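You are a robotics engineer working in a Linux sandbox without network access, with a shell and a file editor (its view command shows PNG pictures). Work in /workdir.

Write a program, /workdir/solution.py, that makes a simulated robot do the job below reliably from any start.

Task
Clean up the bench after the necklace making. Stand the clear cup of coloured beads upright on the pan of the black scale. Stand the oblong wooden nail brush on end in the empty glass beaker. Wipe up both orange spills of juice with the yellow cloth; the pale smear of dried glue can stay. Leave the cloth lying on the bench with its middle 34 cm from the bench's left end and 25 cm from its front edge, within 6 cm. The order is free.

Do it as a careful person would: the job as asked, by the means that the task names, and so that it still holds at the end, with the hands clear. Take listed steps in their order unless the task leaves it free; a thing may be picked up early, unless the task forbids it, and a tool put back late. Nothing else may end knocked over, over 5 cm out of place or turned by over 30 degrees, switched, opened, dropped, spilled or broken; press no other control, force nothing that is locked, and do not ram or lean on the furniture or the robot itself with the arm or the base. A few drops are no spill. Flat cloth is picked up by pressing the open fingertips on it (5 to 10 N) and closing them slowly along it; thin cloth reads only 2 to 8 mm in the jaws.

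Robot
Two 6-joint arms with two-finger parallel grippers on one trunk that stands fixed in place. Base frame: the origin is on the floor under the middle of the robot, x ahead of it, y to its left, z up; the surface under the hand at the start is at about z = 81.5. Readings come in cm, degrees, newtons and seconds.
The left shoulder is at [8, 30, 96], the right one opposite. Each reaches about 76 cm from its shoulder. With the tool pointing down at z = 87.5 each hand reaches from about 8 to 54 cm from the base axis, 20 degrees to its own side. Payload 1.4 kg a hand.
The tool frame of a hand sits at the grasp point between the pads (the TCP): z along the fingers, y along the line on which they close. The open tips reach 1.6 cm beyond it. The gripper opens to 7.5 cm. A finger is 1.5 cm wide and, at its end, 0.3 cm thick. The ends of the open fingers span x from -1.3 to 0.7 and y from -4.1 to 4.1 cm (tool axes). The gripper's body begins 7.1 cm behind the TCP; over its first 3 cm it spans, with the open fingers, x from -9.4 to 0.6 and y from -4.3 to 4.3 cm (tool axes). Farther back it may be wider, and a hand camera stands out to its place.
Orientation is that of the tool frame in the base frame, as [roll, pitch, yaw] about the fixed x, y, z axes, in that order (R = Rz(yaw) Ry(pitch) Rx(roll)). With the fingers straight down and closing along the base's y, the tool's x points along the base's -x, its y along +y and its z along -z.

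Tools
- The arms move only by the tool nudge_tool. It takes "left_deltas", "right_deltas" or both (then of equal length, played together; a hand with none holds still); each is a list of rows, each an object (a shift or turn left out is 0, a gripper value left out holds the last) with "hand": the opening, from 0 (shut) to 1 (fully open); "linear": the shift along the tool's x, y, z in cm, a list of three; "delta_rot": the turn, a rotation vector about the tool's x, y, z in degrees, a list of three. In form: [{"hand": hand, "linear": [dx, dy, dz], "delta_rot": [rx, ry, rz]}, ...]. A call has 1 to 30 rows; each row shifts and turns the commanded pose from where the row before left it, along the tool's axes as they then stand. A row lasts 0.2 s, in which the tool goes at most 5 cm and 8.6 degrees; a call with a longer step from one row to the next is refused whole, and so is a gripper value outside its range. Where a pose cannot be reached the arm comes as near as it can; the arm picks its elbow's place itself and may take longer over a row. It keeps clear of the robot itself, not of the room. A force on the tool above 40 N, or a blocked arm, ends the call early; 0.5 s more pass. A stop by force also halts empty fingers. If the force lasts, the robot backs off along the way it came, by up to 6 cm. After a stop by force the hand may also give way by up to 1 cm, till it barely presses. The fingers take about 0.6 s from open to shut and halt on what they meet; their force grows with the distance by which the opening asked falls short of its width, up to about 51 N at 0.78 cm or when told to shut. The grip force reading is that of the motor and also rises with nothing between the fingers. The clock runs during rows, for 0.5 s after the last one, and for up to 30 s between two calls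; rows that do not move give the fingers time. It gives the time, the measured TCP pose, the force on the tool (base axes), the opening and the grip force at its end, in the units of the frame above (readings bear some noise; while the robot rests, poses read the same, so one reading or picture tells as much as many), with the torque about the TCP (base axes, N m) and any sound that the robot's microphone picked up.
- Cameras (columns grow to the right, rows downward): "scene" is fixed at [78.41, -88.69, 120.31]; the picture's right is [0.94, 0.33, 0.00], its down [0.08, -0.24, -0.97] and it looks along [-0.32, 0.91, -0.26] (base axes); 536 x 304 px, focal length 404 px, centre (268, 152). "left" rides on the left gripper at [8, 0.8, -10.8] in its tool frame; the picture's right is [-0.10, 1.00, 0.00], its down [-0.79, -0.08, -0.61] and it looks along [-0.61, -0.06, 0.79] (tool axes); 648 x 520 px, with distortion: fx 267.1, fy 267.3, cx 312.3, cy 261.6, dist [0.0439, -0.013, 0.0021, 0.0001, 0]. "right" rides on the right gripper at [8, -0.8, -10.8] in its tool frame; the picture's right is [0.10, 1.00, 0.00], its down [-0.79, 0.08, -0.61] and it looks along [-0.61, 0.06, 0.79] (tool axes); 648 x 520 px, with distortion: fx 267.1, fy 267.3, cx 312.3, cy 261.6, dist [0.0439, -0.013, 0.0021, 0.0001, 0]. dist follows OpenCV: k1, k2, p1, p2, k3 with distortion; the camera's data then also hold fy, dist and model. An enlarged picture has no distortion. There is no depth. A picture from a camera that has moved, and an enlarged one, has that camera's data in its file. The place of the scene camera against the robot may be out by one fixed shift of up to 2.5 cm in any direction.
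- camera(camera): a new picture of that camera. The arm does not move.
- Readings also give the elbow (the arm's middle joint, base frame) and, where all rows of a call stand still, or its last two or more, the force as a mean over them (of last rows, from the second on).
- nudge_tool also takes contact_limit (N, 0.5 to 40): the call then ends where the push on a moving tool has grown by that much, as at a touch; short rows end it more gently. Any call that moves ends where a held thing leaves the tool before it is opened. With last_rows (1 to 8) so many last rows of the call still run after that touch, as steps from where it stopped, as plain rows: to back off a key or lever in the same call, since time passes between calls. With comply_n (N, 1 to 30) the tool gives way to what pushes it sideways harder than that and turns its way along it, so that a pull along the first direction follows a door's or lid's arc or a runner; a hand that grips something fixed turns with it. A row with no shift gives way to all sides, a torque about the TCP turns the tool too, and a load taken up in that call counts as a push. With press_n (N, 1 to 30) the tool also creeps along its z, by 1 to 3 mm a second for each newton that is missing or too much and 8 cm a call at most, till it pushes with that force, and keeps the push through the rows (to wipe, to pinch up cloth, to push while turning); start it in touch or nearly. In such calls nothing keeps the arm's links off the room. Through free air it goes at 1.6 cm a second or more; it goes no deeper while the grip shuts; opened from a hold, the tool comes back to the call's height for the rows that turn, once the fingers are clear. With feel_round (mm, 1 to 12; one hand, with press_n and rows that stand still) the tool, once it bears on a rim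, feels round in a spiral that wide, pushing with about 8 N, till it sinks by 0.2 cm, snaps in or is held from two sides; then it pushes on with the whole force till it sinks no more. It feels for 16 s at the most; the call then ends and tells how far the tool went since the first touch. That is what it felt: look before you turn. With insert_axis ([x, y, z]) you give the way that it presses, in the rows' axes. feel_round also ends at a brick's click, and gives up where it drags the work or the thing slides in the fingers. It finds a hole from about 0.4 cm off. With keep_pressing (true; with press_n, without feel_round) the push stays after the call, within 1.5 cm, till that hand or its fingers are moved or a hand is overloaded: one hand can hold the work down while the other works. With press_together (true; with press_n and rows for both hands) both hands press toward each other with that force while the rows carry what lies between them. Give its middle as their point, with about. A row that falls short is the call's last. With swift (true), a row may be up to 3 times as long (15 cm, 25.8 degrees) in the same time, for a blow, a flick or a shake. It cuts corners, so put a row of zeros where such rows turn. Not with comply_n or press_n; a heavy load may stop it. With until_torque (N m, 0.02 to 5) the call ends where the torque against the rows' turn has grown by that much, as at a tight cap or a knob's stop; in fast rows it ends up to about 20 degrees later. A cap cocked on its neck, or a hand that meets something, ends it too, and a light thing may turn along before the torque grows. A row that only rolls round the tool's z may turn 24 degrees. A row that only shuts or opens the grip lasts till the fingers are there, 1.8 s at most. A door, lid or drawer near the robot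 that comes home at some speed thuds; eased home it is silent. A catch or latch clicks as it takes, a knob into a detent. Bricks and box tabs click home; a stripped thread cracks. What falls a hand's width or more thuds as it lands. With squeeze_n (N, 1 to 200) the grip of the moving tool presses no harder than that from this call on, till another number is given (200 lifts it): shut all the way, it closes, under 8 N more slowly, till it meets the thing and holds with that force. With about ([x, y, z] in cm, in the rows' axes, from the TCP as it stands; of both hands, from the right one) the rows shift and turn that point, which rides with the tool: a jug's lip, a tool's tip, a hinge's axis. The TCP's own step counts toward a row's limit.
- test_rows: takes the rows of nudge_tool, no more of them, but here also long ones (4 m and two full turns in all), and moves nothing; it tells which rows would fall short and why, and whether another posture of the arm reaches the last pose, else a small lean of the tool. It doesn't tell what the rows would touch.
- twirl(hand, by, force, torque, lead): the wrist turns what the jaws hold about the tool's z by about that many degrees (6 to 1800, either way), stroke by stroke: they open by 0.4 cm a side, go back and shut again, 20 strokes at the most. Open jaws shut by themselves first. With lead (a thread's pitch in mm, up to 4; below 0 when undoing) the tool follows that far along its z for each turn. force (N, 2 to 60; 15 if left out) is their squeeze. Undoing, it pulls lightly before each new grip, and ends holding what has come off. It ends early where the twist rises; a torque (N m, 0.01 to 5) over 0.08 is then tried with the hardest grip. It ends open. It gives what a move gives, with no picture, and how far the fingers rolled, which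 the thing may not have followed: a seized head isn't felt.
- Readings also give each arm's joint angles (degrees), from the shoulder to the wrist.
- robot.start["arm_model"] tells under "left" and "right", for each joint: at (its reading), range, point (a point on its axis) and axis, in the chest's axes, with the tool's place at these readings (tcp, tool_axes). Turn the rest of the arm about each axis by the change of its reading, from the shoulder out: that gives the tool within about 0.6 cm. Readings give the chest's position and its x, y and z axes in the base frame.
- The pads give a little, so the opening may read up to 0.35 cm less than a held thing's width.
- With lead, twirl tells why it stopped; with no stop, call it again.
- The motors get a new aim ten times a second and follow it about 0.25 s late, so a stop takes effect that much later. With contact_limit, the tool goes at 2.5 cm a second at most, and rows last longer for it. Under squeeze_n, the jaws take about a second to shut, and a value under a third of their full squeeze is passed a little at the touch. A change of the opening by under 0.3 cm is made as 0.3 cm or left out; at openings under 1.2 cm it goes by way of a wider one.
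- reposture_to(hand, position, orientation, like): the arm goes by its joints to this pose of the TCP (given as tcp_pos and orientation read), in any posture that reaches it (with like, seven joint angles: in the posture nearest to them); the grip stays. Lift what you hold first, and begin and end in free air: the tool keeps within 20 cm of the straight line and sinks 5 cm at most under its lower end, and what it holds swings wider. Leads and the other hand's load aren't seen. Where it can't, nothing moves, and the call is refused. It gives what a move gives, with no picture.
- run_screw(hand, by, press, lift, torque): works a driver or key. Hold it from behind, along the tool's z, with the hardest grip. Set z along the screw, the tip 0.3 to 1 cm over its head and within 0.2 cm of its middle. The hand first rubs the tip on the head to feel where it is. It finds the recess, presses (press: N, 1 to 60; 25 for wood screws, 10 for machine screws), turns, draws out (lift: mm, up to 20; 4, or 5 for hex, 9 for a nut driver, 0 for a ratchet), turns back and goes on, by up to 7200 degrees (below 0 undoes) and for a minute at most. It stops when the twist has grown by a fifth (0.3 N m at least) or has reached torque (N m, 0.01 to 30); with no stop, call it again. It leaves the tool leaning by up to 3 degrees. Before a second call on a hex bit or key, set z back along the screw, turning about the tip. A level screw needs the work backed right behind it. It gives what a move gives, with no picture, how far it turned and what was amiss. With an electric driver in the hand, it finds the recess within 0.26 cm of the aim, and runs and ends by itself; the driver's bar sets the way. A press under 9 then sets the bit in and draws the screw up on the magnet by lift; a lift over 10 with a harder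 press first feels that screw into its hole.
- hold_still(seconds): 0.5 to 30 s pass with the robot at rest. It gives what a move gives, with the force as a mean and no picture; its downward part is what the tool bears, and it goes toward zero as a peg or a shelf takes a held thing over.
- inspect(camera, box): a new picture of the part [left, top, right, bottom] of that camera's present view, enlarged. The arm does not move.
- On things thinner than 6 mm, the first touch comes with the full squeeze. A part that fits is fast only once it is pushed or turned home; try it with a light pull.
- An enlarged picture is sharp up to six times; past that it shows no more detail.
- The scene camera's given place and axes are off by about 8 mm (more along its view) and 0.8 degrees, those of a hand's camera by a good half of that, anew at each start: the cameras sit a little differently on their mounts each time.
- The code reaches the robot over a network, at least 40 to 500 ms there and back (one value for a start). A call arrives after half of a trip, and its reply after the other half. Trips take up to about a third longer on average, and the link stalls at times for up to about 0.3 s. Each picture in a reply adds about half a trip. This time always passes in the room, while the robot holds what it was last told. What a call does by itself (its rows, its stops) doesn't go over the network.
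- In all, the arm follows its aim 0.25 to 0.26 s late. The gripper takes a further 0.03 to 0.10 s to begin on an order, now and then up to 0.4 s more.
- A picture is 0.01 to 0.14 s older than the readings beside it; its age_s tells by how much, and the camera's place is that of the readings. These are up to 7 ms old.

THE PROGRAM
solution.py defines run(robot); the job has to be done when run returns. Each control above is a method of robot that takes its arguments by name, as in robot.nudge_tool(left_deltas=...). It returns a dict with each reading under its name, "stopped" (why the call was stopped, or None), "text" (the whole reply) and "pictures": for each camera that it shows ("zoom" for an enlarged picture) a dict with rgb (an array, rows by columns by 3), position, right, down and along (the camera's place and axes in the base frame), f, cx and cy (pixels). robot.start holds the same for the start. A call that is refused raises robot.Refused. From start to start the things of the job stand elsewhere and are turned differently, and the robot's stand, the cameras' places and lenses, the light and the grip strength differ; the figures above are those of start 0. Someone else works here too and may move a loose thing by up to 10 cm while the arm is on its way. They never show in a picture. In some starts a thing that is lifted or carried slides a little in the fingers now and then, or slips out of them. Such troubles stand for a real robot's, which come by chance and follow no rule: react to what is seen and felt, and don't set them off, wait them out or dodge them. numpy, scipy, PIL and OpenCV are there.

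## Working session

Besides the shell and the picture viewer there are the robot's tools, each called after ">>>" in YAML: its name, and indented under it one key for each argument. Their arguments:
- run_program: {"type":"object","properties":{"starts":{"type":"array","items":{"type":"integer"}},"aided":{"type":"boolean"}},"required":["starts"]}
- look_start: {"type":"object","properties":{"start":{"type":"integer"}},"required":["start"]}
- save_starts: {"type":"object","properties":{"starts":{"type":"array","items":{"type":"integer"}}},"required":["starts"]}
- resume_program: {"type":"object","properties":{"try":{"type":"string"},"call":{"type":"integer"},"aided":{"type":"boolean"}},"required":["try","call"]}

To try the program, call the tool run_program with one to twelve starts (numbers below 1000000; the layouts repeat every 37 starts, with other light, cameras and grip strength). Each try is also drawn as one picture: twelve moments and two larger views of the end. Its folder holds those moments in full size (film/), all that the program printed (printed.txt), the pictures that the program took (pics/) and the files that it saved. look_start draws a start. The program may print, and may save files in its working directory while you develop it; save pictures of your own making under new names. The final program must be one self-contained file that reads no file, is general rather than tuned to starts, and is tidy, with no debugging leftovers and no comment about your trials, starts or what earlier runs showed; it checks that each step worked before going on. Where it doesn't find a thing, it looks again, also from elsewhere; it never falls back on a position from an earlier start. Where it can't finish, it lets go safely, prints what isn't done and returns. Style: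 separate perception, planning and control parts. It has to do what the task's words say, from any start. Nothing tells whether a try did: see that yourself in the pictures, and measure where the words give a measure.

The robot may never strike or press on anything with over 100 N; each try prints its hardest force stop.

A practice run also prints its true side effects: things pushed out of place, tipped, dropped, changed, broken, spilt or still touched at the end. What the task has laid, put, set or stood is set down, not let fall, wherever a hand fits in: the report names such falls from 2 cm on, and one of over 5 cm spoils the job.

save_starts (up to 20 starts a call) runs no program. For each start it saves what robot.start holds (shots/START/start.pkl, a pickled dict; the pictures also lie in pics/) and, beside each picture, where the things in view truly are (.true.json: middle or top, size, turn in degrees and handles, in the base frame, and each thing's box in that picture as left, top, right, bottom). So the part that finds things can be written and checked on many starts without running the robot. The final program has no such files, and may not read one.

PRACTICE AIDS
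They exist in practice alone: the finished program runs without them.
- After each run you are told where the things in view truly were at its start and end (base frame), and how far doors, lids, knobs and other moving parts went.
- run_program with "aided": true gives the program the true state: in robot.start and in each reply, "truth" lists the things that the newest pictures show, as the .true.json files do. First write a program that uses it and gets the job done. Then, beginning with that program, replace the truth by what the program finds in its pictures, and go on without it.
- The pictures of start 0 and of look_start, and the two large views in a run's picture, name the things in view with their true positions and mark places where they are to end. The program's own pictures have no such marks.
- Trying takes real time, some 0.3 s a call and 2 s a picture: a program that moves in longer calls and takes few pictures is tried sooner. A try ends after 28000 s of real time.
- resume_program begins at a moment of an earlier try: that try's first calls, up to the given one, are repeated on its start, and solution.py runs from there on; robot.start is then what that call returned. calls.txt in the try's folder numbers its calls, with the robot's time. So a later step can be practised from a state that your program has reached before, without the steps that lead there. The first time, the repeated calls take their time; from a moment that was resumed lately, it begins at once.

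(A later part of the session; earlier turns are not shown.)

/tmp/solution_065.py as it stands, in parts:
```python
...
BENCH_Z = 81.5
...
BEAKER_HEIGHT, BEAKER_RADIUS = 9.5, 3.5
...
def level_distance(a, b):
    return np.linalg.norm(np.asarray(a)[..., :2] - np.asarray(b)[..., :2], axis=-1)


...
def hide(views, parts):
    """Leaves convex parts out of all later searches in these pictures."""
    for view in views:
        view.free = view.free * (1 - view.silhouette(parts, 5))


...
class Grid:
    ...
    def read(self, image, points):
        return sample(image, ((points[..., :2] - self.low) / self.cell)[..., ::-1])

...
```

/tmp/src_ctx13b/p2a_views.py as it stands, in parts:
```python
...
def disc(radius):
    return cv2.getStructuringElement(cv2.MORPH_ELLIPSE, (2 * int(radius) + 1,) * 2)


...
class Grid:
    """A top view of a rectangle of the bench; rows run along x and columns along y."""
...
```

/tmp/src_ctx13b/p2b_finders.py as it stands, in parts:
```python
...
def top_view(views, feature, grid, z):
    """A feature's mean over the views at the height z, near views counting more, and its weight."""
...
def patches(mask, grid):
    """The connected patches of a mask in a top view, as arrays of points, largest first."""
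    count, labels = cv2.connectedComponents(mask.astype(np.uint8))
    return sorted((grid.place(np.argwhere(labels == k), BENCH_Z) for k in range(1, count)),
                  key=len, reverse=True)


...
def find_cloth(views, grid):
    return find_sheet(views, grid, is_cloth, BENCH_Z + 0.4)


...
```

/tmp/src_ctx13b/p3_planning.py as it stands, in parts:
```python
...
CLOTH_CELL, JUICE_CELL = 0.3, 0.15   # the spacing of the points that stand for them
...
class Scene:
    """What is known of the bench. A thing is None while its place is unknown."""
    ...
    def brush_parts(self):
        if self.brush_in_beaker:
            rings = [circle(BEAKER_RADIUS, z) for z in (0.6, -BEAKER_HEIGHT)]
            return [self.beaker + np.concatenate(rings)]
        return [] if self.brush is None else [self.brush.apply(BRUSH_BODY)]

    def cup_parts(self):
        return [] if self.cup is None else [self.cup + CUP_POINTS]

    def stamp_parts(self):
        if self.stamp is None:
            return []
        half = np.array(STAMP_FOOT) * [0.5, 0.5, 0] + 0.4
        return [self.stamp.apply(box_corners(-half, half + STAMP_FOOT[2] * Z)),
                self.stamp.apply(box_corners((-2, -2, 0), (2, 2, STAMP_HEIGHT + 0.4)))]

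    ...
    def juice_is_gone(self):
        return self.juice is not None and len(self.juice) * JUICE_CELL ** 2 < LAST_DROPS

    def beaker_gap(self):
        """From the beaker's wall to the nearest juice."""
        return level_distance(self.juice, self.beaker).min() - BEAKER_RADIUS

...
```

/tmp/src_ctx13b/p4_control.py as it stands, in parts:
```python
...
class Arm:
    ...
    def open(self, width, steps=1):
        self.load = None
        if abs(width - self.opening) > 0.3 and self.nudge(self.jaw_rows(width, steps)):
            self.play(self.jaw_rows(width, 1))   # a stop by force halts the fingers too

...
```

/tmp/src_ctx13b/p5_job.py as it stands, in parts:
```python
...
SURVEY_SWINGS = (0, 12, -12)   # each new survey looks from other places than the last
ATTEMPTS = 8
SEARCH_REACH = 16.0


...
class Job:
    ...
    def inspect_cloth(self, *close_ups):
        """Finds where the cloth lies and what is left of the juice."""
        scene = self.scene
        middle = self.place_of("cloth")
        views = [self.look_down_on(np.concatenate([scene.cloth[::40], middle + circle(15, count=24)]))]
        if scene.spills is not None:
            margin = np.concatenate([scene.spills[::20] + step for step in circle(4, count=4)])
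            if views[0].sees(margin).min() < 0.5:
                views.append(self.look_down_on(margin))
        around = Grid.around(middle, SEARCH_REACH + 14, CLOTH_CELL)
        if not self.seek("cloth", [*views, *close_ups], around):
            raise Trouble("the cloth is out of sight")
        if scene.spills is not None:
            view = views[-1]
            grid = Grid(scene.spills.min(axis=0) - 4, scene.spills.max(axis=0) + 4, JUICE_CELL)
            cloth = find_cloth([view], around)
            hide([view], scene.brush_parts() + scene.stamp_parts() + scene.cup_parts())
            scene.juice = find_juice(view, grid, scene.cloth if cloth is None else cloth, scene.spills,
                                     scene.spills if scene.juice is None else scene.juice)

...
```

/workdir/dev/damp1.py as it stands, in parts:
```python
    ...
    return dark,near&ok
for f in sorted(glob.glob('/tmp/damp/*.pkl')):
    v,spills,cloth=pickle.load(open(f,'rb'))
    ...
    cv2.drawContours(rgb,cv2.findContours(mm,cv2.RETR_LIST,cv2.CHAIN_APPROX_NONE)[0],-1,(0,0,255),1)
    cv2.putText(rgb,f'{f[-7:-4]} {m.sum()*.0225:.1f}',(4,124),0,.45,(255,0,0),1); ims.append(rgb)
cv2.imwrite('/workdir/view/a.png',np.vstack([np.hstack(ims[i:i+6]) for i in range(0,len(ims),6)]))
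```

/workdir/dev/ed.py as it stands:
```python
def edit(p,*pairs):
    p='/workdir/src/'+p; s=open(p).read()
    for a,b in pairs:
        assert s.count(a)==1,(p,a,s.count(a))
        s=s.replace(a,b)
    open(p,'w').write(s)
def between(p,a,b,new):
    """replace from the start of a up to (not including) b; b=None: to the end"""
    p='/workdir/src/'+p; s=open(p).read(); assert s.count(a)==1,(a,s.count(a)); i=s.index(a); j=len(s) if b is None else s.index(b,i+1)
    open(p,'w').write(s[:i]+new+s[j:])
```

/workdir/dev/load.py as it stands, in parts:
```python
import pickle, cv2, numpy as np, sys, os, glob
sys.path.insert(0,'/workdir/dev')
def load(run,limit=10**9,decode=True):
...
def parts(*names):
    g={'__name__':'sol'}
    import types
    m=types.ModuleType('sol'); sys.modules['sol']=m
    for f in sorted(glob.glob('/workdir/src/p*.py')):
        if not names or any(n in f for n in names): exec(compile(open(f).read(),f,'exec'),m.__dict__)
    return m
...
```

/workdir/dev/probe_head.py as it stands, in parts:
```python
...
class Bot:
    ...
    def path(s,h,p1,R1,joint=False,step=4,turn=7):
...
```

```bash
cd /workdir; sed -n 40,103p src/p3_planning.py; sed -n 452,598p src/p3_planning.py; grep -n "LAST_DROPS\|JUICE_CELL\|^WIPE\|CLOTH_TOL" src/*.py | head; sed -n 1,60p src/p2a_views.py
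```

```text
@dataclass
class Scene:
    """What is known of the bench. A thing is None while its place is unknown."""

    corner: np.ndarray = None        # front left corner of the bench top
    scale: Pose = None
    cup: np.ndarray = None           # middle of its foot
    beaker: np.ndarray = None        # middle of its rim
    beaker_home: np.ndarray = None   # where it stood before it was first slid aside
    brush: Pose = None               # while it lies on the bench
    brush_in_beaker: bool = False
    stamp: Pose = None
    card: Pose = None
    card_home: Pose = None           # where it lay at first
    cloth: np.ndarray = None         # points that it covers
    spills: np.ndarray = None        # points that the puddles covered at first
    juice: np.ndarray = None         # points that have not been seen clean since
    bare: cKDTree = None             # points of the bench with nothing on them

    def obstacles(self, *ignore):
        found = {"plate": ROBOT_PLATE, "bench": BENCH_TOP}
        if self.scale is not None:
            found["scale"] = Prism(self.scale, BENCH_Z + SCALE_HEIGHT + 0.2,
                                   half=(SCALE_LENGTH / 2, SCALE_WIDTH / 2))
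        if self.cup is not None:
            found["cup"] = Prism(upright(self.cup), self.cup[2] + CUP_HEIGHT, CUP_RIM_RADIUS)
        if self.beaker is not None:
            found["beaker"] = Prism(upright(self.beaker), self.beaker[2] + 0.6, BEAKER_RADIUS)
        if self.brush is not None:
            across = on_bench([*self.brush.p[:2], bearing(grasp_frame(self.brush, 0).R[:, 1])])
            *half, height = np.abs(across.local(self.brush.apply(BRUSH_BODY))).max(axis=0)
            found["brush"] = Prism(across, BENCH_Z + height + 0.2, half=half)
        if self.stamp is not None:
            found["stamp foot"] = Prism(self.stamp, BENCH_Z + STAMP_FOOT[2],
                                        half=np.array(STAMP_FOOT[:2]) / 2)
            found["stamp knob"] = Prism(self.stamp, BENCH_Z + STAMP_HEIGHT, STAMP_KNOB_RADIUS)
        return [prism for name, prism in found.items() if name not in ignore]

    def brush_parts(self):
        if self.brush_in_beaker:
            rings = [circle(BEAKER_RADIUS, z) for z in (0.6, -BEAKER_HEIGHT)]
            return [self.beaker + np.concatenate(rings)]
        return [] if self.brush is None else [self.brush.apply(BRUSH_BODY)]

    def cup_parts(self):
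        return [] if self.cup is None else [self.cup + CUP_POINTS]

    def stamp_parts(self):
        if self.stamp is None:
            return []
        half = np.array(STAMP_FOOT) * [0.5, 0.5, 0] + 0.4
        return [self.stamp.apply(box_corners(-half, half + STAMP_FOOT[2] * Z)),
                self.stamp.apply(box_corners((-2, -2, 0), (2, 2, STAMP_HEIGHT + 0.4)))]

    def beside_spills(self):
        """The things that the cloth could push along: their points, and the fingers' gap to them."""
        things = [(self.beaker, BEAKER_RADIUS + 3.5), (self.card and self.card.apply(CARD_POINTS), 5.0)]
        return [(np.atleast_2d(points), gap) for points, gap in things if points is not None]

    def cloth_goal(self):
        return self.corner + [CLOTH_FROM_FRONT, -CLOTH_FROM_LEFT, 0]

                                  grasp.inverse(), score.max()))
    best = max(plans, key=lambda plan: plan.score, default=None)
    if best is None or best.score < -1:
        raise Trouble("no way to take the brush")
    return best


PUSH_OPENING, PINCH_OPENING = 4.0, 5.0
MOST_SLIDE = 4.1   # so far from where it stood, the beaker is not yet out of place


def plan_push(models, scene):
    """The arm and the two tool poses that slide the beaker a little way off the juice, or None."""
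    way, length = choices(np.arange(0, 360, 15.0), np.arange(2.0, 2 * MOST_SLIDE, 0.5))
    ahead, foot = heading(way), at_height(scene.beaker, BENCH_Z + 1)
    feet, others = foot + length[:, None] * ahead, scene.obstacles("beaker")
    gap = cKDTree(scene.juice).query(feet)[0] - BEAKER_RADIUS
    room = np.min([prism.distance(feet) for prism in scene.obstacles("beaker", "bench")]
                  + [cKDTree(scene.cloth).query(feet)[0], feet[:, 0] - scene.corner[0]], axis=0)
    cost = np.maximum(3.5 - gap, 0) + length / 10
    cost[(gap < scene.beaker_gap() + 1) | (room < BEAKER_RADIUS + 1)
         | (level_distance(feet, scene.beaker_home) > MOST_SLIDE)] = np.inf
    cradle = Pose(foot + 2.2 * Z - (BEAKER_RADIUS + 0.35) * ahead, tool_axes(way + 180, -15))
    starts, ends = cradle.shifted(-1.5 * ahead), cradle.shifted(length[:, None] * ahead)
    ease = np.array([np.minimum(approach_comfort(model, starts, PUSH_OPENING, scene.obstacles(), 1.0),
                                approach_comfort(model, ends, PUSH_OPENING, others, 1.0))
                     for model in models])
    costs = np.where(ease > 0.3, cost - ease, np.inf)
    arm, best = np.unravel_index(costs.argmin(), costs.shape)
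    return (models[arm].side, starts[best], ends[best]) if np.isfinite(costs.min()) else None


def on_tips(point, axes):
    """The tool with the lowest corner of its fingertips at a point."""
    corners = np.array([(0.55, 0, 1.6), (-0.7, 0, 1.6)]) @ np.swapaxes(axes, -1, -2)
    return Pose(point - corners.mean(axis=-2) * [1, 1, 0] - corners[..., 2:].min(axis=-2) * Z, axes)


def leading_spot(cloth, towards, inset=3.5):
    """A spot within the cloth's edge, on the side from which it is pulled towards a point."""
    around = cKDTree(cloth).query_ball_point(cloth, inset, return_length=True)
    within = cloth[around > 0.97 * around.max()]
    middle = cloth.mean(axis=0)
    ahead, aside, _ = ((within - middle) @ rot(Z, bearing(towards - middle))).T
    return within[np.argmax(ahead - 0.6 * np.abs(aside))]


def zigzag(juice, ahead, lead, overrun, dwell=0):
    """Fingertip points that cross the juice in the direction `ahead`, swinging from side to side."""
    frame = Pose(at_height(juice[0], BENCH_Z + 0.6), rot(Z, bearing(ahead)))
    low, high = frame.local(juice).min(axis=0), frame.local(juice).max(axis=0)
    along = np.pad(np.arange(low[0] - lead, high[0] + overrun, 1.7), (0, dwell), mode="edge")
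    return frame.apply([(x, (low[1] + high[1]) / 2 + 2 * (-1) ** k, 0) for k, x in enumerate(along)])


def long_stroke(scene):
    """A stroke over all the juice. It swings out a little further, since the cloth lags behind."""
    stroke = zigzag(scene.juice, -X, 1, 7.5)
    return stroke + np.clip((stroke.mean(axis=0) - scene.cloth.mean(axis=0)) @ Y, -1.5, 1.5) * Y


def patch_stroke(scene):
    """A stroke over the largest remnant. It heads for a thing close by, so the cloth trails away."""
    juice = scene.juice
    densest = juice[cKDTree(juice).query_ball_point(juice, 2.0, return_length=True).argmax()]
    patch = juice[level_distance(juice, densest) < 4]
    for points, gap in scene.beside_spills():
        nearest = points[level_distance(points, densest).argmin()]
        if level_distance(nearest, patch).min() < gap + 3:
            return zigzag(patch, nearest - densest, 7, 0, dwell=4)
    return zigzag(patch, -X, 1, 4.5)


def wiping_way(scene):
    """Fingertip points that pull the cloth over the juice, then back to its place.

    Spread out, it takes all the juice in one long stroke and is folded over on the way back.
    Once folded, it takes one remnant at a time, backing off first so that no flap sweeps ahead.
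    """
    spread = len(scene.cloth) * CLOTH_CELL ** 2 > 350
    stroke = long_stroke(scene) if spread else patch_stroke(scene)
    stroke[:, 0] = np.maximum(stroke[:, 0], scene.corner[0] + 3.5)
    end, lift = scene.cloth_goal() + (3.5 if spread else 1) * X, (6 if spread else 3) * Z
    turn = at_height(stroke[-2:].mean(axis=0), BENCH_Z)
    back = np.linspace(turn + 4 * unit(end - turn), end - 5 * X, 4) + lift
    way = np.array([*stroke, *back, end + 1.2 * Z])
    for points, gap in scene.beside_spills():
        short = np.maximum(gap - cKDTree(points[:, :2]).query(way[:, :2])[0], 0)
        way += short[:, None] * unit((way - points.mean(axis=0)) * [1, 1, 0])
    ahead = at_height(turn - stroke[:2].mean(axis=0), 0)
    spot = leading_spot(scene.cloth, turn + ahead, 3.5 if spread else 2.8)
    run_up = (spot - way[0]) @ unit(ahead)
    backing_off = [spot - run_up * unit(ahead) + lift / 2] if run_up > 1 else []
    return [spot, *backing_off, *way]


def laying_way(scene):
    """Fingertip points that pull the cloth's middle to its place."""
    shift = scene.cloth_goal() - scene.cloth.mean(axis=0)
    spot = leading_spot(scene.cloth, scene.cloth_goal())
    return [spot, *np.linspace(spot + Z, spot + shift + unit(shift) + Z, 4)]


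def plan_drag(models, scene, way):
    """The arm and tool poses that take the fingertips along a way, from a pinch at its start.

    The hand's attitude is the cheapest sequence: clear of things, steep, and changing little.
    """
    obstacles = scene.obstacles("bench")
    yaw, tilt = choices(np.arange(-90, 91, 15.0), np.arange(0, 46, 5.0))
    axes = tool_axes(yaw, tilt)
    change = ((yaw[:, None] - yaw) / 25) ** 2 + ((tilt[:, None] - tilt) / 20) ** 2
    plans = []
    for model in models:
        total, trails = (tilt / 12) ** 3 + np.abs(yaw) / 60, np.zeros((len(yaw), 0), int)
        for k, point in enumerate(way):
            poses = on_tips(point, axes)
            ease = (comfort(model, poses, 1.0, obstacles, gap=1.5) if 0 < k < len(way) - 1
                    else approach_comfort(model, poses, PINCH_OPENING, obstacles, 1.5))
            before = (total + change).argmin(axis=1) if k else np.arange(len(yaw))
            total = (total[before] + change[np.arange(len(yaw)), before] + tilt / 300
                     + np.where(ease > 0.1, 2 * np.maximum(1.1 - ease, 0), np.inf))
            trails = np.column_stack([trails[before], np.arange(len(yaw))])
        plans.append((total.min(), model.side,
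                      [on_tips(point, axes[i]) for point, i in zip(way, trails[total.argmin()])]))
    cost, side, poses = min(plans, key=lambda plan: plan[0])
    if not np.isfinite(cost):
        raise Trouble("no arm can pull the cloth that way")
    return side, poses


def plan_card_slide(models, scene):
    """The arm and two tool poses that take the card home, with the fingertips spread along it.

    The card slips under them as they turn, so they turn further than it has to.
    """
    yaw, tilt = choices((-90, 90), np.arange(-10, 31, 5.0))
    axes = scene.card.R @ tool_axes(yaw, tilt)
    starts = on_tips(scene.card.p, axes)
    ends = on_tips(scene.card_home.p, rot(Z, 1.5 * scene.card_turn()) @ axes)
    ease = np.array([[approach_comfort(model, poses, FULL_OPENING, scene.obstacles("bench"), 1.5)
                      for poses in (starts, ends)] for model in models]).min(axis=1)
    if ease.max() < 0.1:
        raise Trouble("no arm can slide the card")
    costs = np.where(ease < 0.1, np.inf, np.abs(tilt) / 10 - ease)
    arm, best = np.unravel_index(costs.argmin(), costs.shape)
    return models[arm].side, starts[best], ends[best]
src/p3_planning.py:34:CLOTH_CELL, JUICE_CELL = 0.3, 0.15   # the spacing of the points that stand for them
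src/p3_planning.py:35:LAST_DROPS = 0.3                     # square cm of juice that count as wiped
src/p3_planning.py:36:CLOTH_TOLERANCE = 3.5
src/p3_planning.py:111:        return self.juice is not None and len(self.juice) * JUICE_CELL ** 2 < LAST_DROPS
src/p3_planning.py:122:                and level_distance(self.cloth.mean(axis=0), self.cloth_goal()) < CLOTH_TOLERANCE)
src/p5_job.py:360:            grid = Grid(scene.spills.min(axis=0) - 4, scene.spills.max(axis=0) + 4, JUICE_CELL)


# ======================================================================================
# Perception: pictures and where they were taken from
# ======================================================================================

def sample(image, pixels):
    """Bilinear values of an image at pixel positions (..., 2)."""
    flat = np.asarray(pixels, np.float32).reshape(-1, 2)
    padded = np.resize(flat, (len(flat) // 1000 + 1, 1000, 2))
    values = cv2.remap(image, padded, None, cv2.INTER_LINEAR).reshape(-1, *image.shape[2:])
    return values[:len(flat)].reshape(*pixels.shape[:-1], *image.shape[2:])


def disc(radius):
    return cv2.getStructuringElement(cv2.MORPH_ELLIPSE, (2 * int(radius) + 1,) * 2)


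def ramp(value, zero, one):
    return np.clip((value - zero) / (one - zero), 0, 1).astype(np.float32)


class View:
    """One picture of a hand camera. Its place follows the present calibration of its arm."""

    def __init__(self, picture, model, joints, opening):
        self.model, self.joints, self.opening = model, joints, opening
        self.rgb = picture["rgb"]
        self.hand = [*finger_corners(opening), GRIPPER_BODY]
        self.matrix = np.array([[picture["f"], 0, picture["cx"]],
                                [0, picture.get("fy", picture["f"]), picture["cy"]], [0, 0, 1]])
        self.distortion = np.array(picture.get("dist", np.zeros(5)), float)
        axes = Rotation.from_matrix(np.transpose([picture[k] for k in ("right", "down", "along")]))
        self.mount = model.read_pose(joints).inverse().times(
            Pose(np.array(picture["position"]), axes.as_matrix()))
        self.relocate()
        self.lines = self.straight_edges()

    def relocate(self):
        self.tool = self.model.true_pose(self.joints)
        self.camera = self.tool.times(self.mount.shifted(self.model.camera_shift))
        self.free = 1 - self.silhouette([self.tool.apply(part) for part in self.hand], 5)
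        self.fading = 1.0
        self.balanced = (self.rgb / self.model.grey).astype(np.float32)
        self.hue, self.saturation, self.value = cv2.split(
            cv2.cvtColor(cv2.GaussianBlur(self.balanced, (0, 0), 0.7), cv2.COLOR_RGB2HSV))

    def sees(self, points):
        return sample(self.free, self.project(points))

    def project(self, points):
        local = self.camera.local(points)
        depth = np.maximum(local[..., 2], 1e-3)
        x, y = np.clip(local[..., 0] / depth, -9, 9), np.clip(local[..., 1] / depth, -9, 9)
        r2 = np.minimum(x * x + y * y, 3.5)
        k1, k2, p1, p2, k3 = self.distortion
        gain = 1 + r2 * (k1 + r2 * (k2 + r2 * k3))
        return np.stack([x * gain + 2 * p1 * x * y + p2 * (r2 + 2 * x * x),
                         y * gain + 2 * p2 * x * y + p1 * (r2 + 2 * y * y)],
                        axis=-1) * np.diag(self.matrix)[:2] + self.matrix[:2, 2]
```

```bash
cd /workdir; ls runs | tail -14; cat runs/065_start200039/printed.txt; ls runs/065_start200039; grep -c . runs/065_start200039/calls.txt; tail -3 runs/065_start200039/calls.txt
```

```text
062_start200035
064_start200032
065_start200036
065_start200037
065_start200038
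065_start200039
065_start200040
065_start200041
065_start200042
065_start200043
065_start200044
065_start200045
065_start200046
065_start200047
calls.txt
film
film.png
pics
printed.txt
solution.py
164
162 363.6 s nudge_tool
163 364.0 s camera
164 366.8 s nudge_tool
```

```bash
cd /workdir; cat > dev/damp2.py <<'EOF'
import sys; sys.path.insert(0,'/workdir/dev')
from load import *
S=parts('p1','p2','p3'); ims=[]; out=[]
TH=float(sys.argv[1]); AREA=float(sys.argv[2])
def damp(view,grid,cloth,spills):
    points=grid.points(S.BENCH_Z)
    _,weight=S.top_view([view],S.is_juice,grid,S.BENCH_Z)
    tint,_=S.top_view([view],S.warmth,grid,S.BENCH_Z)
    bare=(weight>0.05)&(S.cKDTree(cloth).query(points,distance_upper_bound=1.2)[0]>1.2)
    tint-=np.median(tint[bare])
    light=S.top_view([view],lambda v:v.balanced.mean(axis=-1),grid,S.BENCH_Z)[0]
    light=cv2.GaussianBlur(light*bare,(0,0),0.2/grid.cell)
    dark=cv2.morphologyEx(light,cv2.MORPH_BLACKHAT,S.disc(1.6/grid.cell))/np.median(light[bare])
    near=S.cKDTree(spills).query(points)[0]<1.0
    ok=cv2.erode((bare&(tint<0.045)).astype(np.uint8),S.disc(0.5/grid.cell))>0
    return dark,near&ok
for f in sorted(glob.glob('/tmp/damp/*.pkl')):
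    v,spills,cloth=pickle.load(open(f,'rb'))
    grid=S.Grid(spills.min(axis=0)-4,spills.max(axis=0)+4,S.JUICE_CELL)
    dark,ok=damp(v,grid,cloth,spills); m=(dark>TH)&ok
    _,lab,st,_=cv2.connectedComponentsWithStats(m.astype(np.uint8)); m&=st[lab,cv2.CC_STAT_AREA]*.0225>AREA
    rgb=np.stack([S.top_view([v],lambda v:v.balanced[...,k],grid,S.BENCH_Z)[0] for k in (2,1,0)],-1)
    rgb=((rgb/np.median(rgb.reshape(-1,3),0)-1)*400+170).clip(0,255).astype(np.uint8)
    rgb=cv2.resize(rgb[::-1,::-1],(280,150)); mm=cv2.resize(m[::-1,::-1].astype(np.uint8),(280,150),interpolation=0)
    cv2.drawContours(rgb,cv2.findContours(cv2.dilate(mm,np.ones((5,5))),cv2.RETR_LIST,cv2.CHAIN_APPROX_NONE)[0],-1,(0,0,255),1)
    cv2.putText(rgb,f'{f[-7:-4]} {m.sum()*.0225:.1f}',(4,144),0,.45,(255,0,0),1); ims.append(rgb)
cv2.imwrite('/workdir/view/a.png',np.vstack([np.hstack(ims[i:i+6]) for i in range(0,len(ims),6)]))
EOF
python dev/damp2.py 0.04 0.5
```

```text
(no output)
```

View /workdir/view/a.png

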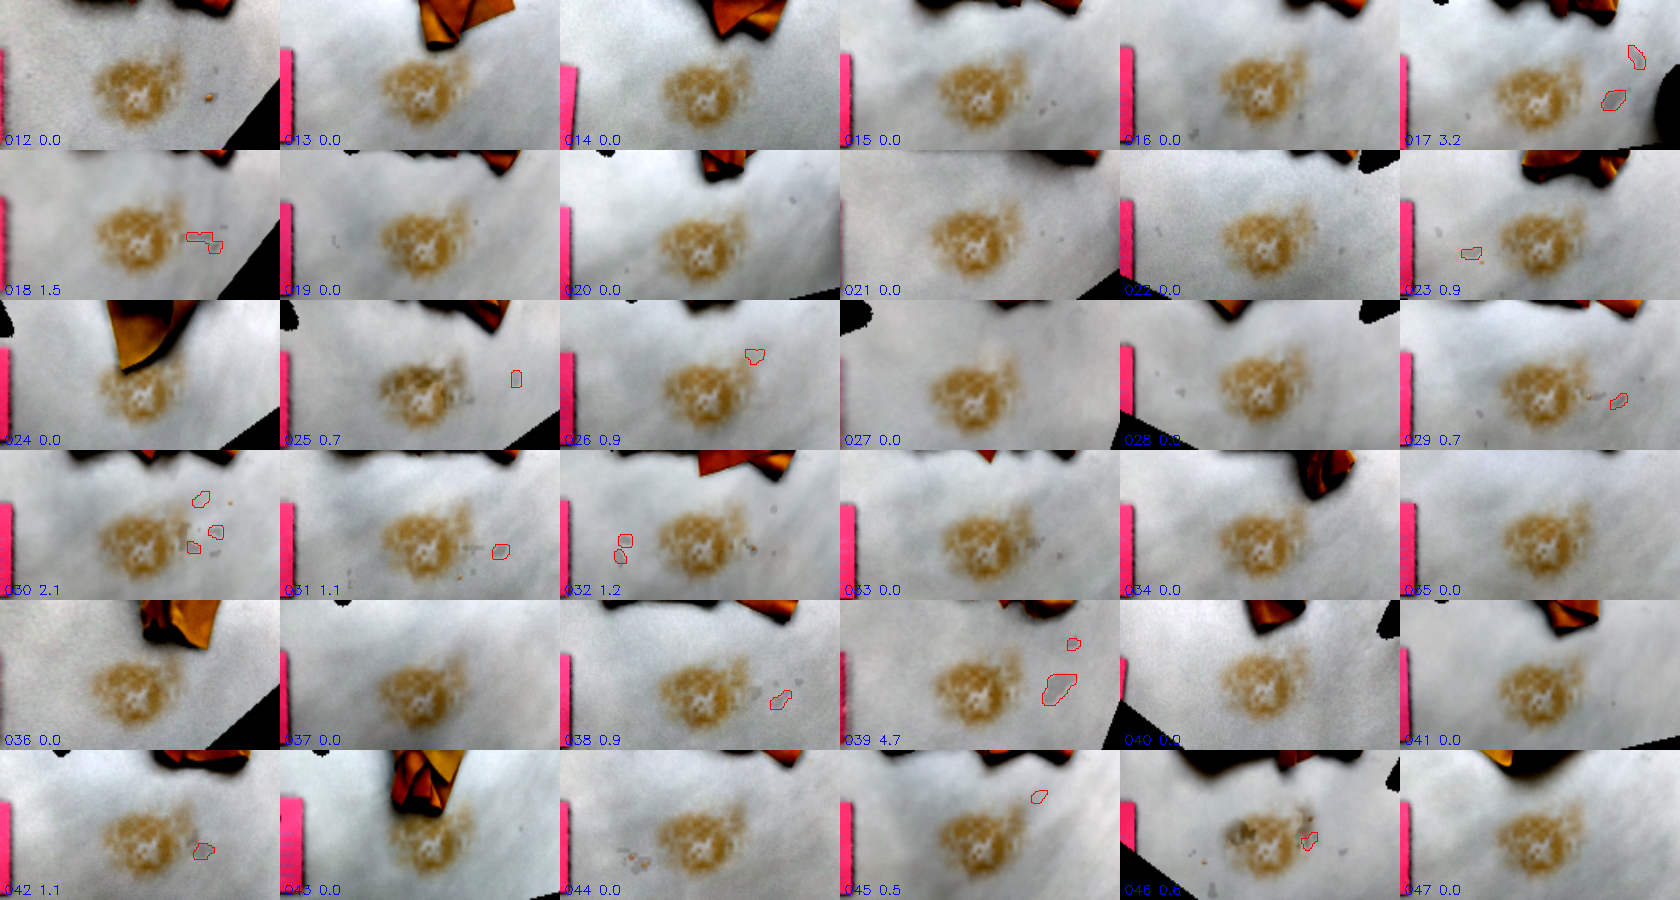

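```bash
cd /workdir; cat dev/ed.py; grep -n "def warmth" -B1 -A8 src/*.py; grep -n "def patches" -A10 src/*.py; grep -n "def top_view" -A22 src/*.py; sed -n 28,38p src/p3_planning.py; grep -n "value" src/p2*.py | head -30
```

```text
def edit(p,*pairs):
    p='/workdir/src/'+p; s=open(p).read()
    for a,b in pairs:
        assert s.count(a)==1,(p,a,s.count(a))
        s=s.replace(a,b)
    open(p,'w').write(s)
def between(p,a,b,new):
    """replace from the start of a up to (not including) b; b=None: to the end"""
    p='/workdir/src/'+p; s=open(p).read(); assert s.count(a)==1,(a,s.count(a)); i=s.index(a); j=len(s) if b is None else s.index(b,i+1)
    open(p,'w').write(s[:i]+new+s[j:])
src/p2b_finders.py-505-
src/p2b_finders.py:506:def warmth(view):
src/p2b_finders.py-507-    """How far the colour leans from grey towards orange; pink does not count."""
src/p2b_finders.py-508-    red, green, blue = cv2.split(cv2.GaussianBlur(view.balanced, (0, 0), 0.7))
src/p2b_finders.py-509-    return np.minimum(red - blue, 3 * (green - blue) + 0.05) / (red + blue + 0.1)
src/p2b_finders.py-510-
src/p2b_finders.py-511-
src/p2b_finders.py-512-def find_juice(view, grid, cloth, spills, earlier):
src/p2b_finders.py-513-    """The points that show juice, and those of `earlier` that the cloth or anything else hides.
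src/p2b_finders.py-514-
src/p2b_finders.py:468:def patches(mask, grid):
src/p2b_finders.py-469-    """The connected patches of a mask in a top view, as arrays of points, largest first."""
src/p2b_finders.py-470-    count, labels = cv2.connectedComponents(mask.astype(np.uint8))
src/p2b_finders.py-471-    return sorted((grid.place(np.argwhere(labels == k), BENCH_Z) for k in range(1, count)),
src/p2b_finders.py-472-                  key=len, reverse=True)
src/p2b_finders.py-473-
src/p2b_finders.py-474-
src/p2b_finders.py-475-def find_spills(views, grid):
src/p2b_finders.py-476-    """The points of the two orange puddles. Unlike wood, they blur in a top view above the bench."""
src/p2b_finders.py-477-    low, high = (top_view(views, is_juice, grid, BENCH_Z + z)[0] for z in (0, 2.5))
src/p2b_finders.py-478-    flat = local_mean(low ** 3 - high ** 3, np.linalg.norm(grid.offsets(5), axis=-1) < 5)
src/p2b_finders.py:78:def top_view(views, feature, grid, z):
src/p2b_finders.py-79-    """A feature's mean over the views at the height z, near views counting more, and its weight."""
src/p2b_finders.py-80-    points = grid.points(z)
src/p2b_finders.py-81-    total, weight = np.zeros((2, *grid.shape), np.float32)
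src/p2b_finders.py-82-    for view in views:
src/p2b_finders.py-83-        pixels = view.project(points)
src/p2b_finders.py-84-        share = sample(view.free, pixels) * 900 / np.sum((points - view.camera.p) ** 2, axis=-1)
src/p2b_finders.py-85-        total += share * sample(feature(view), pixels)
src/p2b_finders.py-86-        weight += share
src/p2b_finders.py-87-    return total / (weight + 1e-3), weight
src/p2b_finders.py-88-
src/p2b_finders.py-89-
src/p2b_finders.py-90-def mean_at(views, feature, points):
src/p2b_finders.py-91-    """A feature's mean at a set of points, or each set of a stack, over the views that show them."""
src/p2b_finders.py-92-    seen = np.array([view.sees(points) for view in views])
src/p2b_finders.py-93-    values = np.array([sample(feature(view), view.project(points)) for view in views])
src/p2b_finders.py-94-    return np.sum(seen * values, axis=(0, -1)) / (seen.sum(axis=(0, -1)) + 1)
src/p2b_finders.py-95-
src/p2b_finders.py-96-
src/p2b_finders.py-97-def local_mean(image, kernel):
src/p2b_finders.py-98-    kernel = kernel.astype(np.float32)
src/p2b_finders.py-99-    return cv2.filter2D(image, -1, kernel / kernel.sum(), borderType=cv2.BORDER_CONSTANT)
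src/p2b_finders.py-100-


CUP_TAPER = (CUP_RIM_RADIUS - CUP_FOOT_RADIUS) / CUP_HEIGHT
ROBOT_PLATE = Prism(upright([0, 0, 0]), 88.7, half=(15.6, 45))
BENCH_TOP = Prism(upright([0, 0, 0]), BENCH_Z - 0.3, half=(100, 150))   # a touch does no harm
ANYTHING_ON_BENCH = Prism(upright([0, 0, 0]), BENCH_Z + BEAKER_HEIGHT + 1, half=(100, 150))
CLOTH_CELL, JUICE_CELL = 0.3, 0.15   # the spacing of the points that stand for them
LAST_DROPS = 0.3                     # square cm of juice that count as wiped
CLOTH_TOLERANCE = 3.5
CARD_SHIFT, CARD_TURN = 3.5, 21.0    # nudged by more than this, the job card is put back
CARD_POINTS = np.array(list(product(np.linspace(-CARD_LENGTH / 2, CARD_LENGTH / 2, 43),
src/p2a_views.py:8:    """Bilinear values of an image at pixel positions (..., 2)."""
src/p2a_views.py:11:    values = cv2.remap(image, padded, None, cv2.INTER_LINEAR).reshape(-1, *image.shape[2:])
src/p2a_views.py:12:    return values[:len(flat)].reshape(*pixels.shape[:-1], *image.shape[2:])
src/p2a_views.py:19:def ramp(value, zero, one):
src/p2a_views.py:20:    return np.clip((value - zero) / (one - zero), 0, 1).astype(np.float32)
src/p2a_views.py:45:        self.hue, self.saturation, self.value = cv2.split(
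src/p2a_views.py:103:        around = cv2.morphologyEx(cv2.blur(view.value, (5, 5)), cv2.MORPH_CLOSE, np.ones((81, 81)))
src/p2a_views.py:104:        bright = ramp(view.value / (around + 1e-3), 0.7, 1.0)
src/p2b_finders.py:7:def band(value, low, high, soft):
src/p2b_finders.py:8:    return ramp(value, low - soft, low) * ramp(value, high + soft, high)
src/p2b_finders.py:12:    return ramp(view.saturation, 0.16, 0.10) * ramp(view.value, 0.5, 0.65)
src/p2b_finders.py:18:            * ramp(view.value, 0.1, 0.25) * view.fading)
src/p2b_finders.py:23:    return band(view.hue, 16, 32, 5) * ramp(view.saturation, 0.25, 0.45) * ramp(view.value, 0.08, 0.2)
src/p2b_finders.py:38:    return band(view.hue, 328, 348, 8) * ramp(view.saturation, 0.12, 0.25) * ramp(view.value, 0.4, 0.6)
src/p2b_finders.py:42:    return ramp(view.value, 0.72, 0.52) * ramp(view.saturation * view.value, 0.16, 0.10)
src/p2b_finders.py:48:                * ramp(view.saturation, 0.17, 0.33) * ramp(view.value, 0.1, 0.2))
src/p2b_finders.py:52:def log_value(view):
src/p2b_finders.py:53:    return np.log(view.value + 0.1)
src/p2b_finders.py:56:DARK = np.log(0.55)   # a `log_value` below this is much darker than the bench
src/p2b_finders.py:66:    image = log_value(view)
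src/p2b_finders.py:69:            * ramp(cv2.blur(view.saturation * view.value, (7, 7)), 0.3, 0.15))
src/p2b_finders.py:74:    specks = sum(np.subtract(*without_lines(image, 3)) for image in (log_value(view), view.saturation))
src/p2b_finders.py:93:    values = np.array([sample(feature(view), view.project(points)) for view in views])
src/p2b_finders.py:94:    return np.sum(seen * values, axis=(0, -1)) / (seen.sum(axis=(0, -1)) + 1)
src/p2b_finders.py:157:    `parts(values)` gives their points. Returns the values, the share of the outline in view that
src/p2b_finders.py:160:    image, values = feature(view), np.array(guess, float)
src/p2b_finders.py:162:        matches = [match_outline(view, image, points, reach, response) for points in parts(values)]
src/p2b_finders.py:165:            return values, 0.0, 0.0
src/p2b_finders.py:173:        values = least_squares(lambda trial: np.append(
src/p2b_finders.py:175:            values, x_scale=spread, max_nfev=8).x
```

```bash
cd /workdir; cat > /tmp/e.py <<'EOF'
import sys; sys.path.insert(0,'/workdir/dev')
from ed import *
between('p2b_finders.py','def find_juice(view, grid, cloth, spills, earlier):',None,'''def brightness(view):
    return view.balanced.mean(axis=-1)


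def bench_tint(view, grid, cloth):
    """Where a picture shows the bench clear of the cloth, and how much warmer than usual it looks."""
    tint, weight = top_view([view], warmth, grid, BENCH_Z)
    from_cloth, _ = cKDTree(cloth).query(grid.points(BENCH_Z), distance_upper_bound=1.2)
    bare = (weight > 0.05) & (from_cloth > 1.2)
    return bare, tint - np.median(tint[bare])


def find_juice(view, grid, cloth, spills, earlier):
    """The points that show juice, and those of `earlier` that the cloth or anything else hides.

    Specks that the cloth has smeared about are as pale as the glue, but much smaller.
    """
    points = grid.points(BENCH_Z)
    plain, _ = top_view([view], is_juice, grid, BENCH_Z)
    bare, tint = bench_tint(view, grid, cloth)
    _, labels, stats, _ = cv2.connectedComponentsWithStats((tint > 0.045).astype(np.uint8))
    specks = (tint > 0.08) & (stats[labels, cv2.CC_STAT_AREA] * grid.cell ** 2 < 6)
    near = cKDTree(spills).query(points)[0] < 4
    hidden = grid.read(bare.astype(np.float32), earlier) < 0.5
    return np.concatenate([points[bare & near & (specks | (plain > 0.4))], earlier[hidden]])


def find_film(view, grid, cloth, spills):
    """The points of patches where juice, too thin to show its colour, still darkens the bench."""
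    bare, tint = bench_tint(view, grid, cloth)
    light, _ = top_view([view], brightness, grid, BENCH_Z)
    dips = cv2.morphologyEx(cv2.GaussianBlur(light * bare, (0, 0), 0.2 / grid.cell),
                            cv2.MORPH_BLACKHAT, disc(1.6 / grid.cell))
    grey = cv2.erode((bare & (tint < 0.045)).astype(np.uint8), disc(0.5 / grid.cell)) > 0
    near = cKDTree(spills).query(grid.points(BENCH_Z))[0] < 1
    found = patches(grey & near & (dips > 0.04 * np.median(light[bare])), grid)
    return np.concatenate([spills[:0], *(patch for patch in found if len(patch) * grid.cell ** 2 > 1)])
''')
edit('p3_planning.py',('''    def beaker_gap(self):''','''    def clear_of_beaker(self, points):
        """Those of the points that the cloth can reach without coming near the beaker."""
        if self.beaker is None:
            return points
        return points[level_distance(points, self.beaker) > BEAKER_RADIUS + 3.5]

    def beaker_gap(self):'''))
edit('p5_job.py',('''        if scene.spills is not None:
            view = views[-1]
            grid = Grid(scene.spills.min(axis=0) - 4, scene.spills.max(axis=0) + 4, JUICE_CELL)
            cloth = find_cloth([view], around)
            hide([view], scene.brush_parts() + scene.stamp_parts() + scene.cup_parts())
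            scene.juice = find_juice(view, grid, scene.cloth if cloth is None else cloth, scene.spills,
                                     scene.spills if scene.juice is None else scene.juice)
''','''        if scene.spills is not None:
            cloth = find_cloth(views[-1:], around)
            self.inspect_juice(views[-1], scene.cloth if cloth is None else cloth)

    def inspect_juice(self, view, cloth):
        scene = self.scene
        grid = Grid(scene.spills.min(axis=0) - 4, scene.spills.max(axis=0) + 4, JUICE_CELL)
        hide([view], scene.brush_parts() + scene.stamp_parts() + scene.cup_parts())
        scene.juice = find_juice(view, grid, cloth, scene.spills,
                                 scene.spills if scene.juice is None else scene.juice)
        if scene.juice_is_gone() and self.tries[self.wipe] < FILM_ATTEMPTS:
            scene.juice = scene.clear_of_beaker(find_film(view, grid, cloth, scene.spills))
'''),('''ATTEMPTS = 8
''','''ATTEMPTS = 8
FILM_ATTEMPTS = 4              # a shadow may pass for a damp film, so that is wiped only so often
'''))
EOF
python /tmp/e.py; cat dev/build.sh; dev/build.sh dev; tail -5 src/p2b_finders.py; awk 'length>105' src/*.py
cat > dev/damp3.py <<'EOF'
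import sys; sys.path.insert(0,'/workdir/dev')
from load import *
S=parts('p1','p2','p3')
for f in sorted(glob.glob('/tmp/damp/*.pkl')):
    v,spills,cloth=pickle.load(open(f,'rb'))
    grid=S.Grid(spills.min(axis=0)-4,spills.max(axis=0)+4,S.JUICE_CELL)
    film=S.find_film(v,grid,cloth,spills); j=S.find_juice(v,grid,cloth,spills,spills[:0])
    sc=S.Scene(); sc.beaker=np.array([50,0,91.]); sc.clear_of_beaker(film)
    print(f[-7:-4],round(len(film)*.0225,1),round(len(j)*.0225,2),end=' | ')
EOF
python dev/damp3.py; cat dev/rec.py
```

```text
#!/bin/bash
cd /workdir; cat src/p*.py > solution.py
for f in "$@"; do [ "$f" = dev ] && cat dev/rec.py >> solution.py || cat "$f" >> solution.py; done
python -m py_compile solution.py && wc -l solution.py
2296 solution.py
                            cv2.MORPH_BLACKHAT, disc(1.6 / grid.cell))
    grey = cv2.erode((bare & (tint < 0.045)).astype(np.uint8), disc(0.5 / grid.cell)) > 0
    near = cKDTree(spills).query(grid.points(BENCH_Z))[0] < 1
    found = patches(grey & near & (dips > 0.04 * np.median(light[bare])), grid)
    return np.concatenate([spills[:0], *(patch for patch in found if len(patch) * grid.cell ** 2 > 1)])
012 0.0 0.27 | 013 0.0 0.0 | 014 0.0 0.0 | 015 0.0 0.02 | 016 0.0 0.0 | 017 3.1 0.0 | 018 0.0 0.0 | 019 0.0 0.0 | 020 0.0 0.0 | 021 0.0 0.0 | 022 0.0 0.0 | 023 0.0 0.09 | 024 0.0 0.0 | 025 0.0 0.0 | 026 0.0 0.0 | 027 0.0 0.0 | 028 0.0 0.0 | 029 0.0 0.07 | 030 0.0 0.02 | 031 1.1 0.04 | 032 0.0 0.09 | 033 0.0 0.0 | 034 0.0 0.0 | 035 0.0 0.0 | 036 0.0 0.0 | 037 0.0 0.0 | 038 0.0 0.0 | 039 4.2 0.0 | 040 0.0 0.0 | 041 0.0 0.0 | 042 1.1 0.0 | 043 0.0 0.0 | 044 0.0 0.25 | 045 0.0 0.0 | 046 0.0 0.02 | 047 0.0 0.0 | 

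# ---- development recorder
import pickle as _pk, sys as _sys, time as _tm, traceback as _tb
_run = run
class _Rec:
    def __init__(s, robot):
        s._r = robot; s.start = robot.start; s.Refused = robot.Refused; s._f = open('rec.pkl', 'wb'); s._n = 0; s._put('start', {}, robot.start)
    def _put(s, name, kw, r):
        r = dict(r)
        r['pictures'] = {c: {**p, 'rgb': cv2.imencode('.png', p['rgb'])[1]} for c, p in r.get('pictures', {}).items()}
        _pk.dump((name, kw, r), s._f); s._f.flush()
        if 'time' in r: _Out.t = r['time']
        _Out.n = s._n; s._n += 1
    def __getattr__(s, name):
        def f(**kw):
            r = getattr(s._r, name)(**kw); s._put(name, kw, r); return r
        return f
class _Out:
    t = 0; n = 0
    def __init__(s): s.f = open('out.txt', 'w', buffering=1); s.new = True
    def write(s, x):
        if s.new: s.f.write(f'[{_Out.n} {_Out.t:.0f}s] ')
        s.f.write(x); s.new = x.endswith('\n')
    def flush(s): pass
def _after(owner, name, log):
    f = owner[name] if isinstance(owner, dict) else getattr(owner, name)
    def g(*a, **k):
        r = f(*a, **k)
        x = log(r, *a, **k)
        if x is not None: print(*x)
        return r
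    owner.__setitem__(name, g) if isinstance(owner, dict) else setattr(owner, name, g)
_G = globals()
_after(Job, 'seek', lambda r, s, n, v, g: (n, s.place_of(n) if r else 'not seen', len(v)))
_after(Job, 'perceive', lambda r, s, v: ('survey: in beaker', s.scene.brush_in_beaker, 'brush', s.scene.brush and (s.scene.brush.p, s.scene.brush.R[:, 0], s.scene.brush.R[:, 2]), 'stamp', s.scene.stamp and s.scene.stamp.p, 'card', None if s.scene.card is None else s.scene.card.p))
_after(Job, 'take', lambda r, s, n, *a: (n, 'grip', r.opening, r.reading('grasp_force')))
_after(Job, 'turn_brush', lambda r, s: ('turned', s.scene.brush.p))
_after(Job, 'lower_into_beaker', lambda r, s, arm, place: ('released', place.p))
_after(Job, 'inspect_cloth', lambda r, s: None if s.scene.juice is None else ('juice', round(len(s.scene.juice) * JUICE_CELL ** 2, 2), s.scene.juice.mean(0) if len(s.scene.juice) else '', 'cloth area', round(len(s.scene.cloth) * .09)))
_after(Arm, 'pinch', lambda r, s: ('pinched', s.opening, s.tool.p))
_after(_G, 'calibrate_colour', lambda r, m, v: (m.side, m.offset, m.camera_shift, m.grey))
_after(_G, 'find_held_brush', lambda r, v, e, w: ('held brush', v.opening, r and (r.p, e.turn_to(r))))
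_after(_G, 'beaker_is_at', lambda r, v, b: ('rim share', match_outline(v, log_value(v), b + BEAKER_RIM, 0.75, glass_edge)[-1].mean(), r))
_after(_G, 'plan_cup', lambda r, m, s: ('cup plan', r.side, round(r.score, 2), 'short', s.scale.local(r.place.times(r.held).p) - [PAN_OFFSET, 0, 0]))
_after(_G, 'plan_push', lambda r, m, s: ('push', r and (r[0], r[1].p, r[2].p), 'gap', s.beaker_gap()))
_after(_G, 'plan_drag', lambda r, m, s, w: ('drag', r[0], [(p.p.round(0), round(float(bearing(p.R[:, 1]) - 90)), round(np.degrees(np.arccos(-p.R[2, 2])))) for p in (r[1][0], r[1][len(r[1]) // 2], r[1][-1])]))
_attempt = Job.attempt
def _logged(self, step):
    def f():
        try: step()
        except (ValueError, IndexError): print(_tb.format_exc()[-700:]); raise
    self.tries[step] += 1
    r = _attempt(self, f)
    return r
Job.attempt = _logged
def run(robot):
    old = _sys.stdout; _sys.stdout = _Out(); t0 = _tm.time()
    np.set_printoptions(suppress=True, precision=2, linewidth=200)
    try: _run(_Rec(robot))
    except Exception: print(_tb.format_exc()); raise
    finally:
        print('real', round(_tm.time() - t0), 'cpu', round(_tm.process_time())); _sys.stdout = old
```

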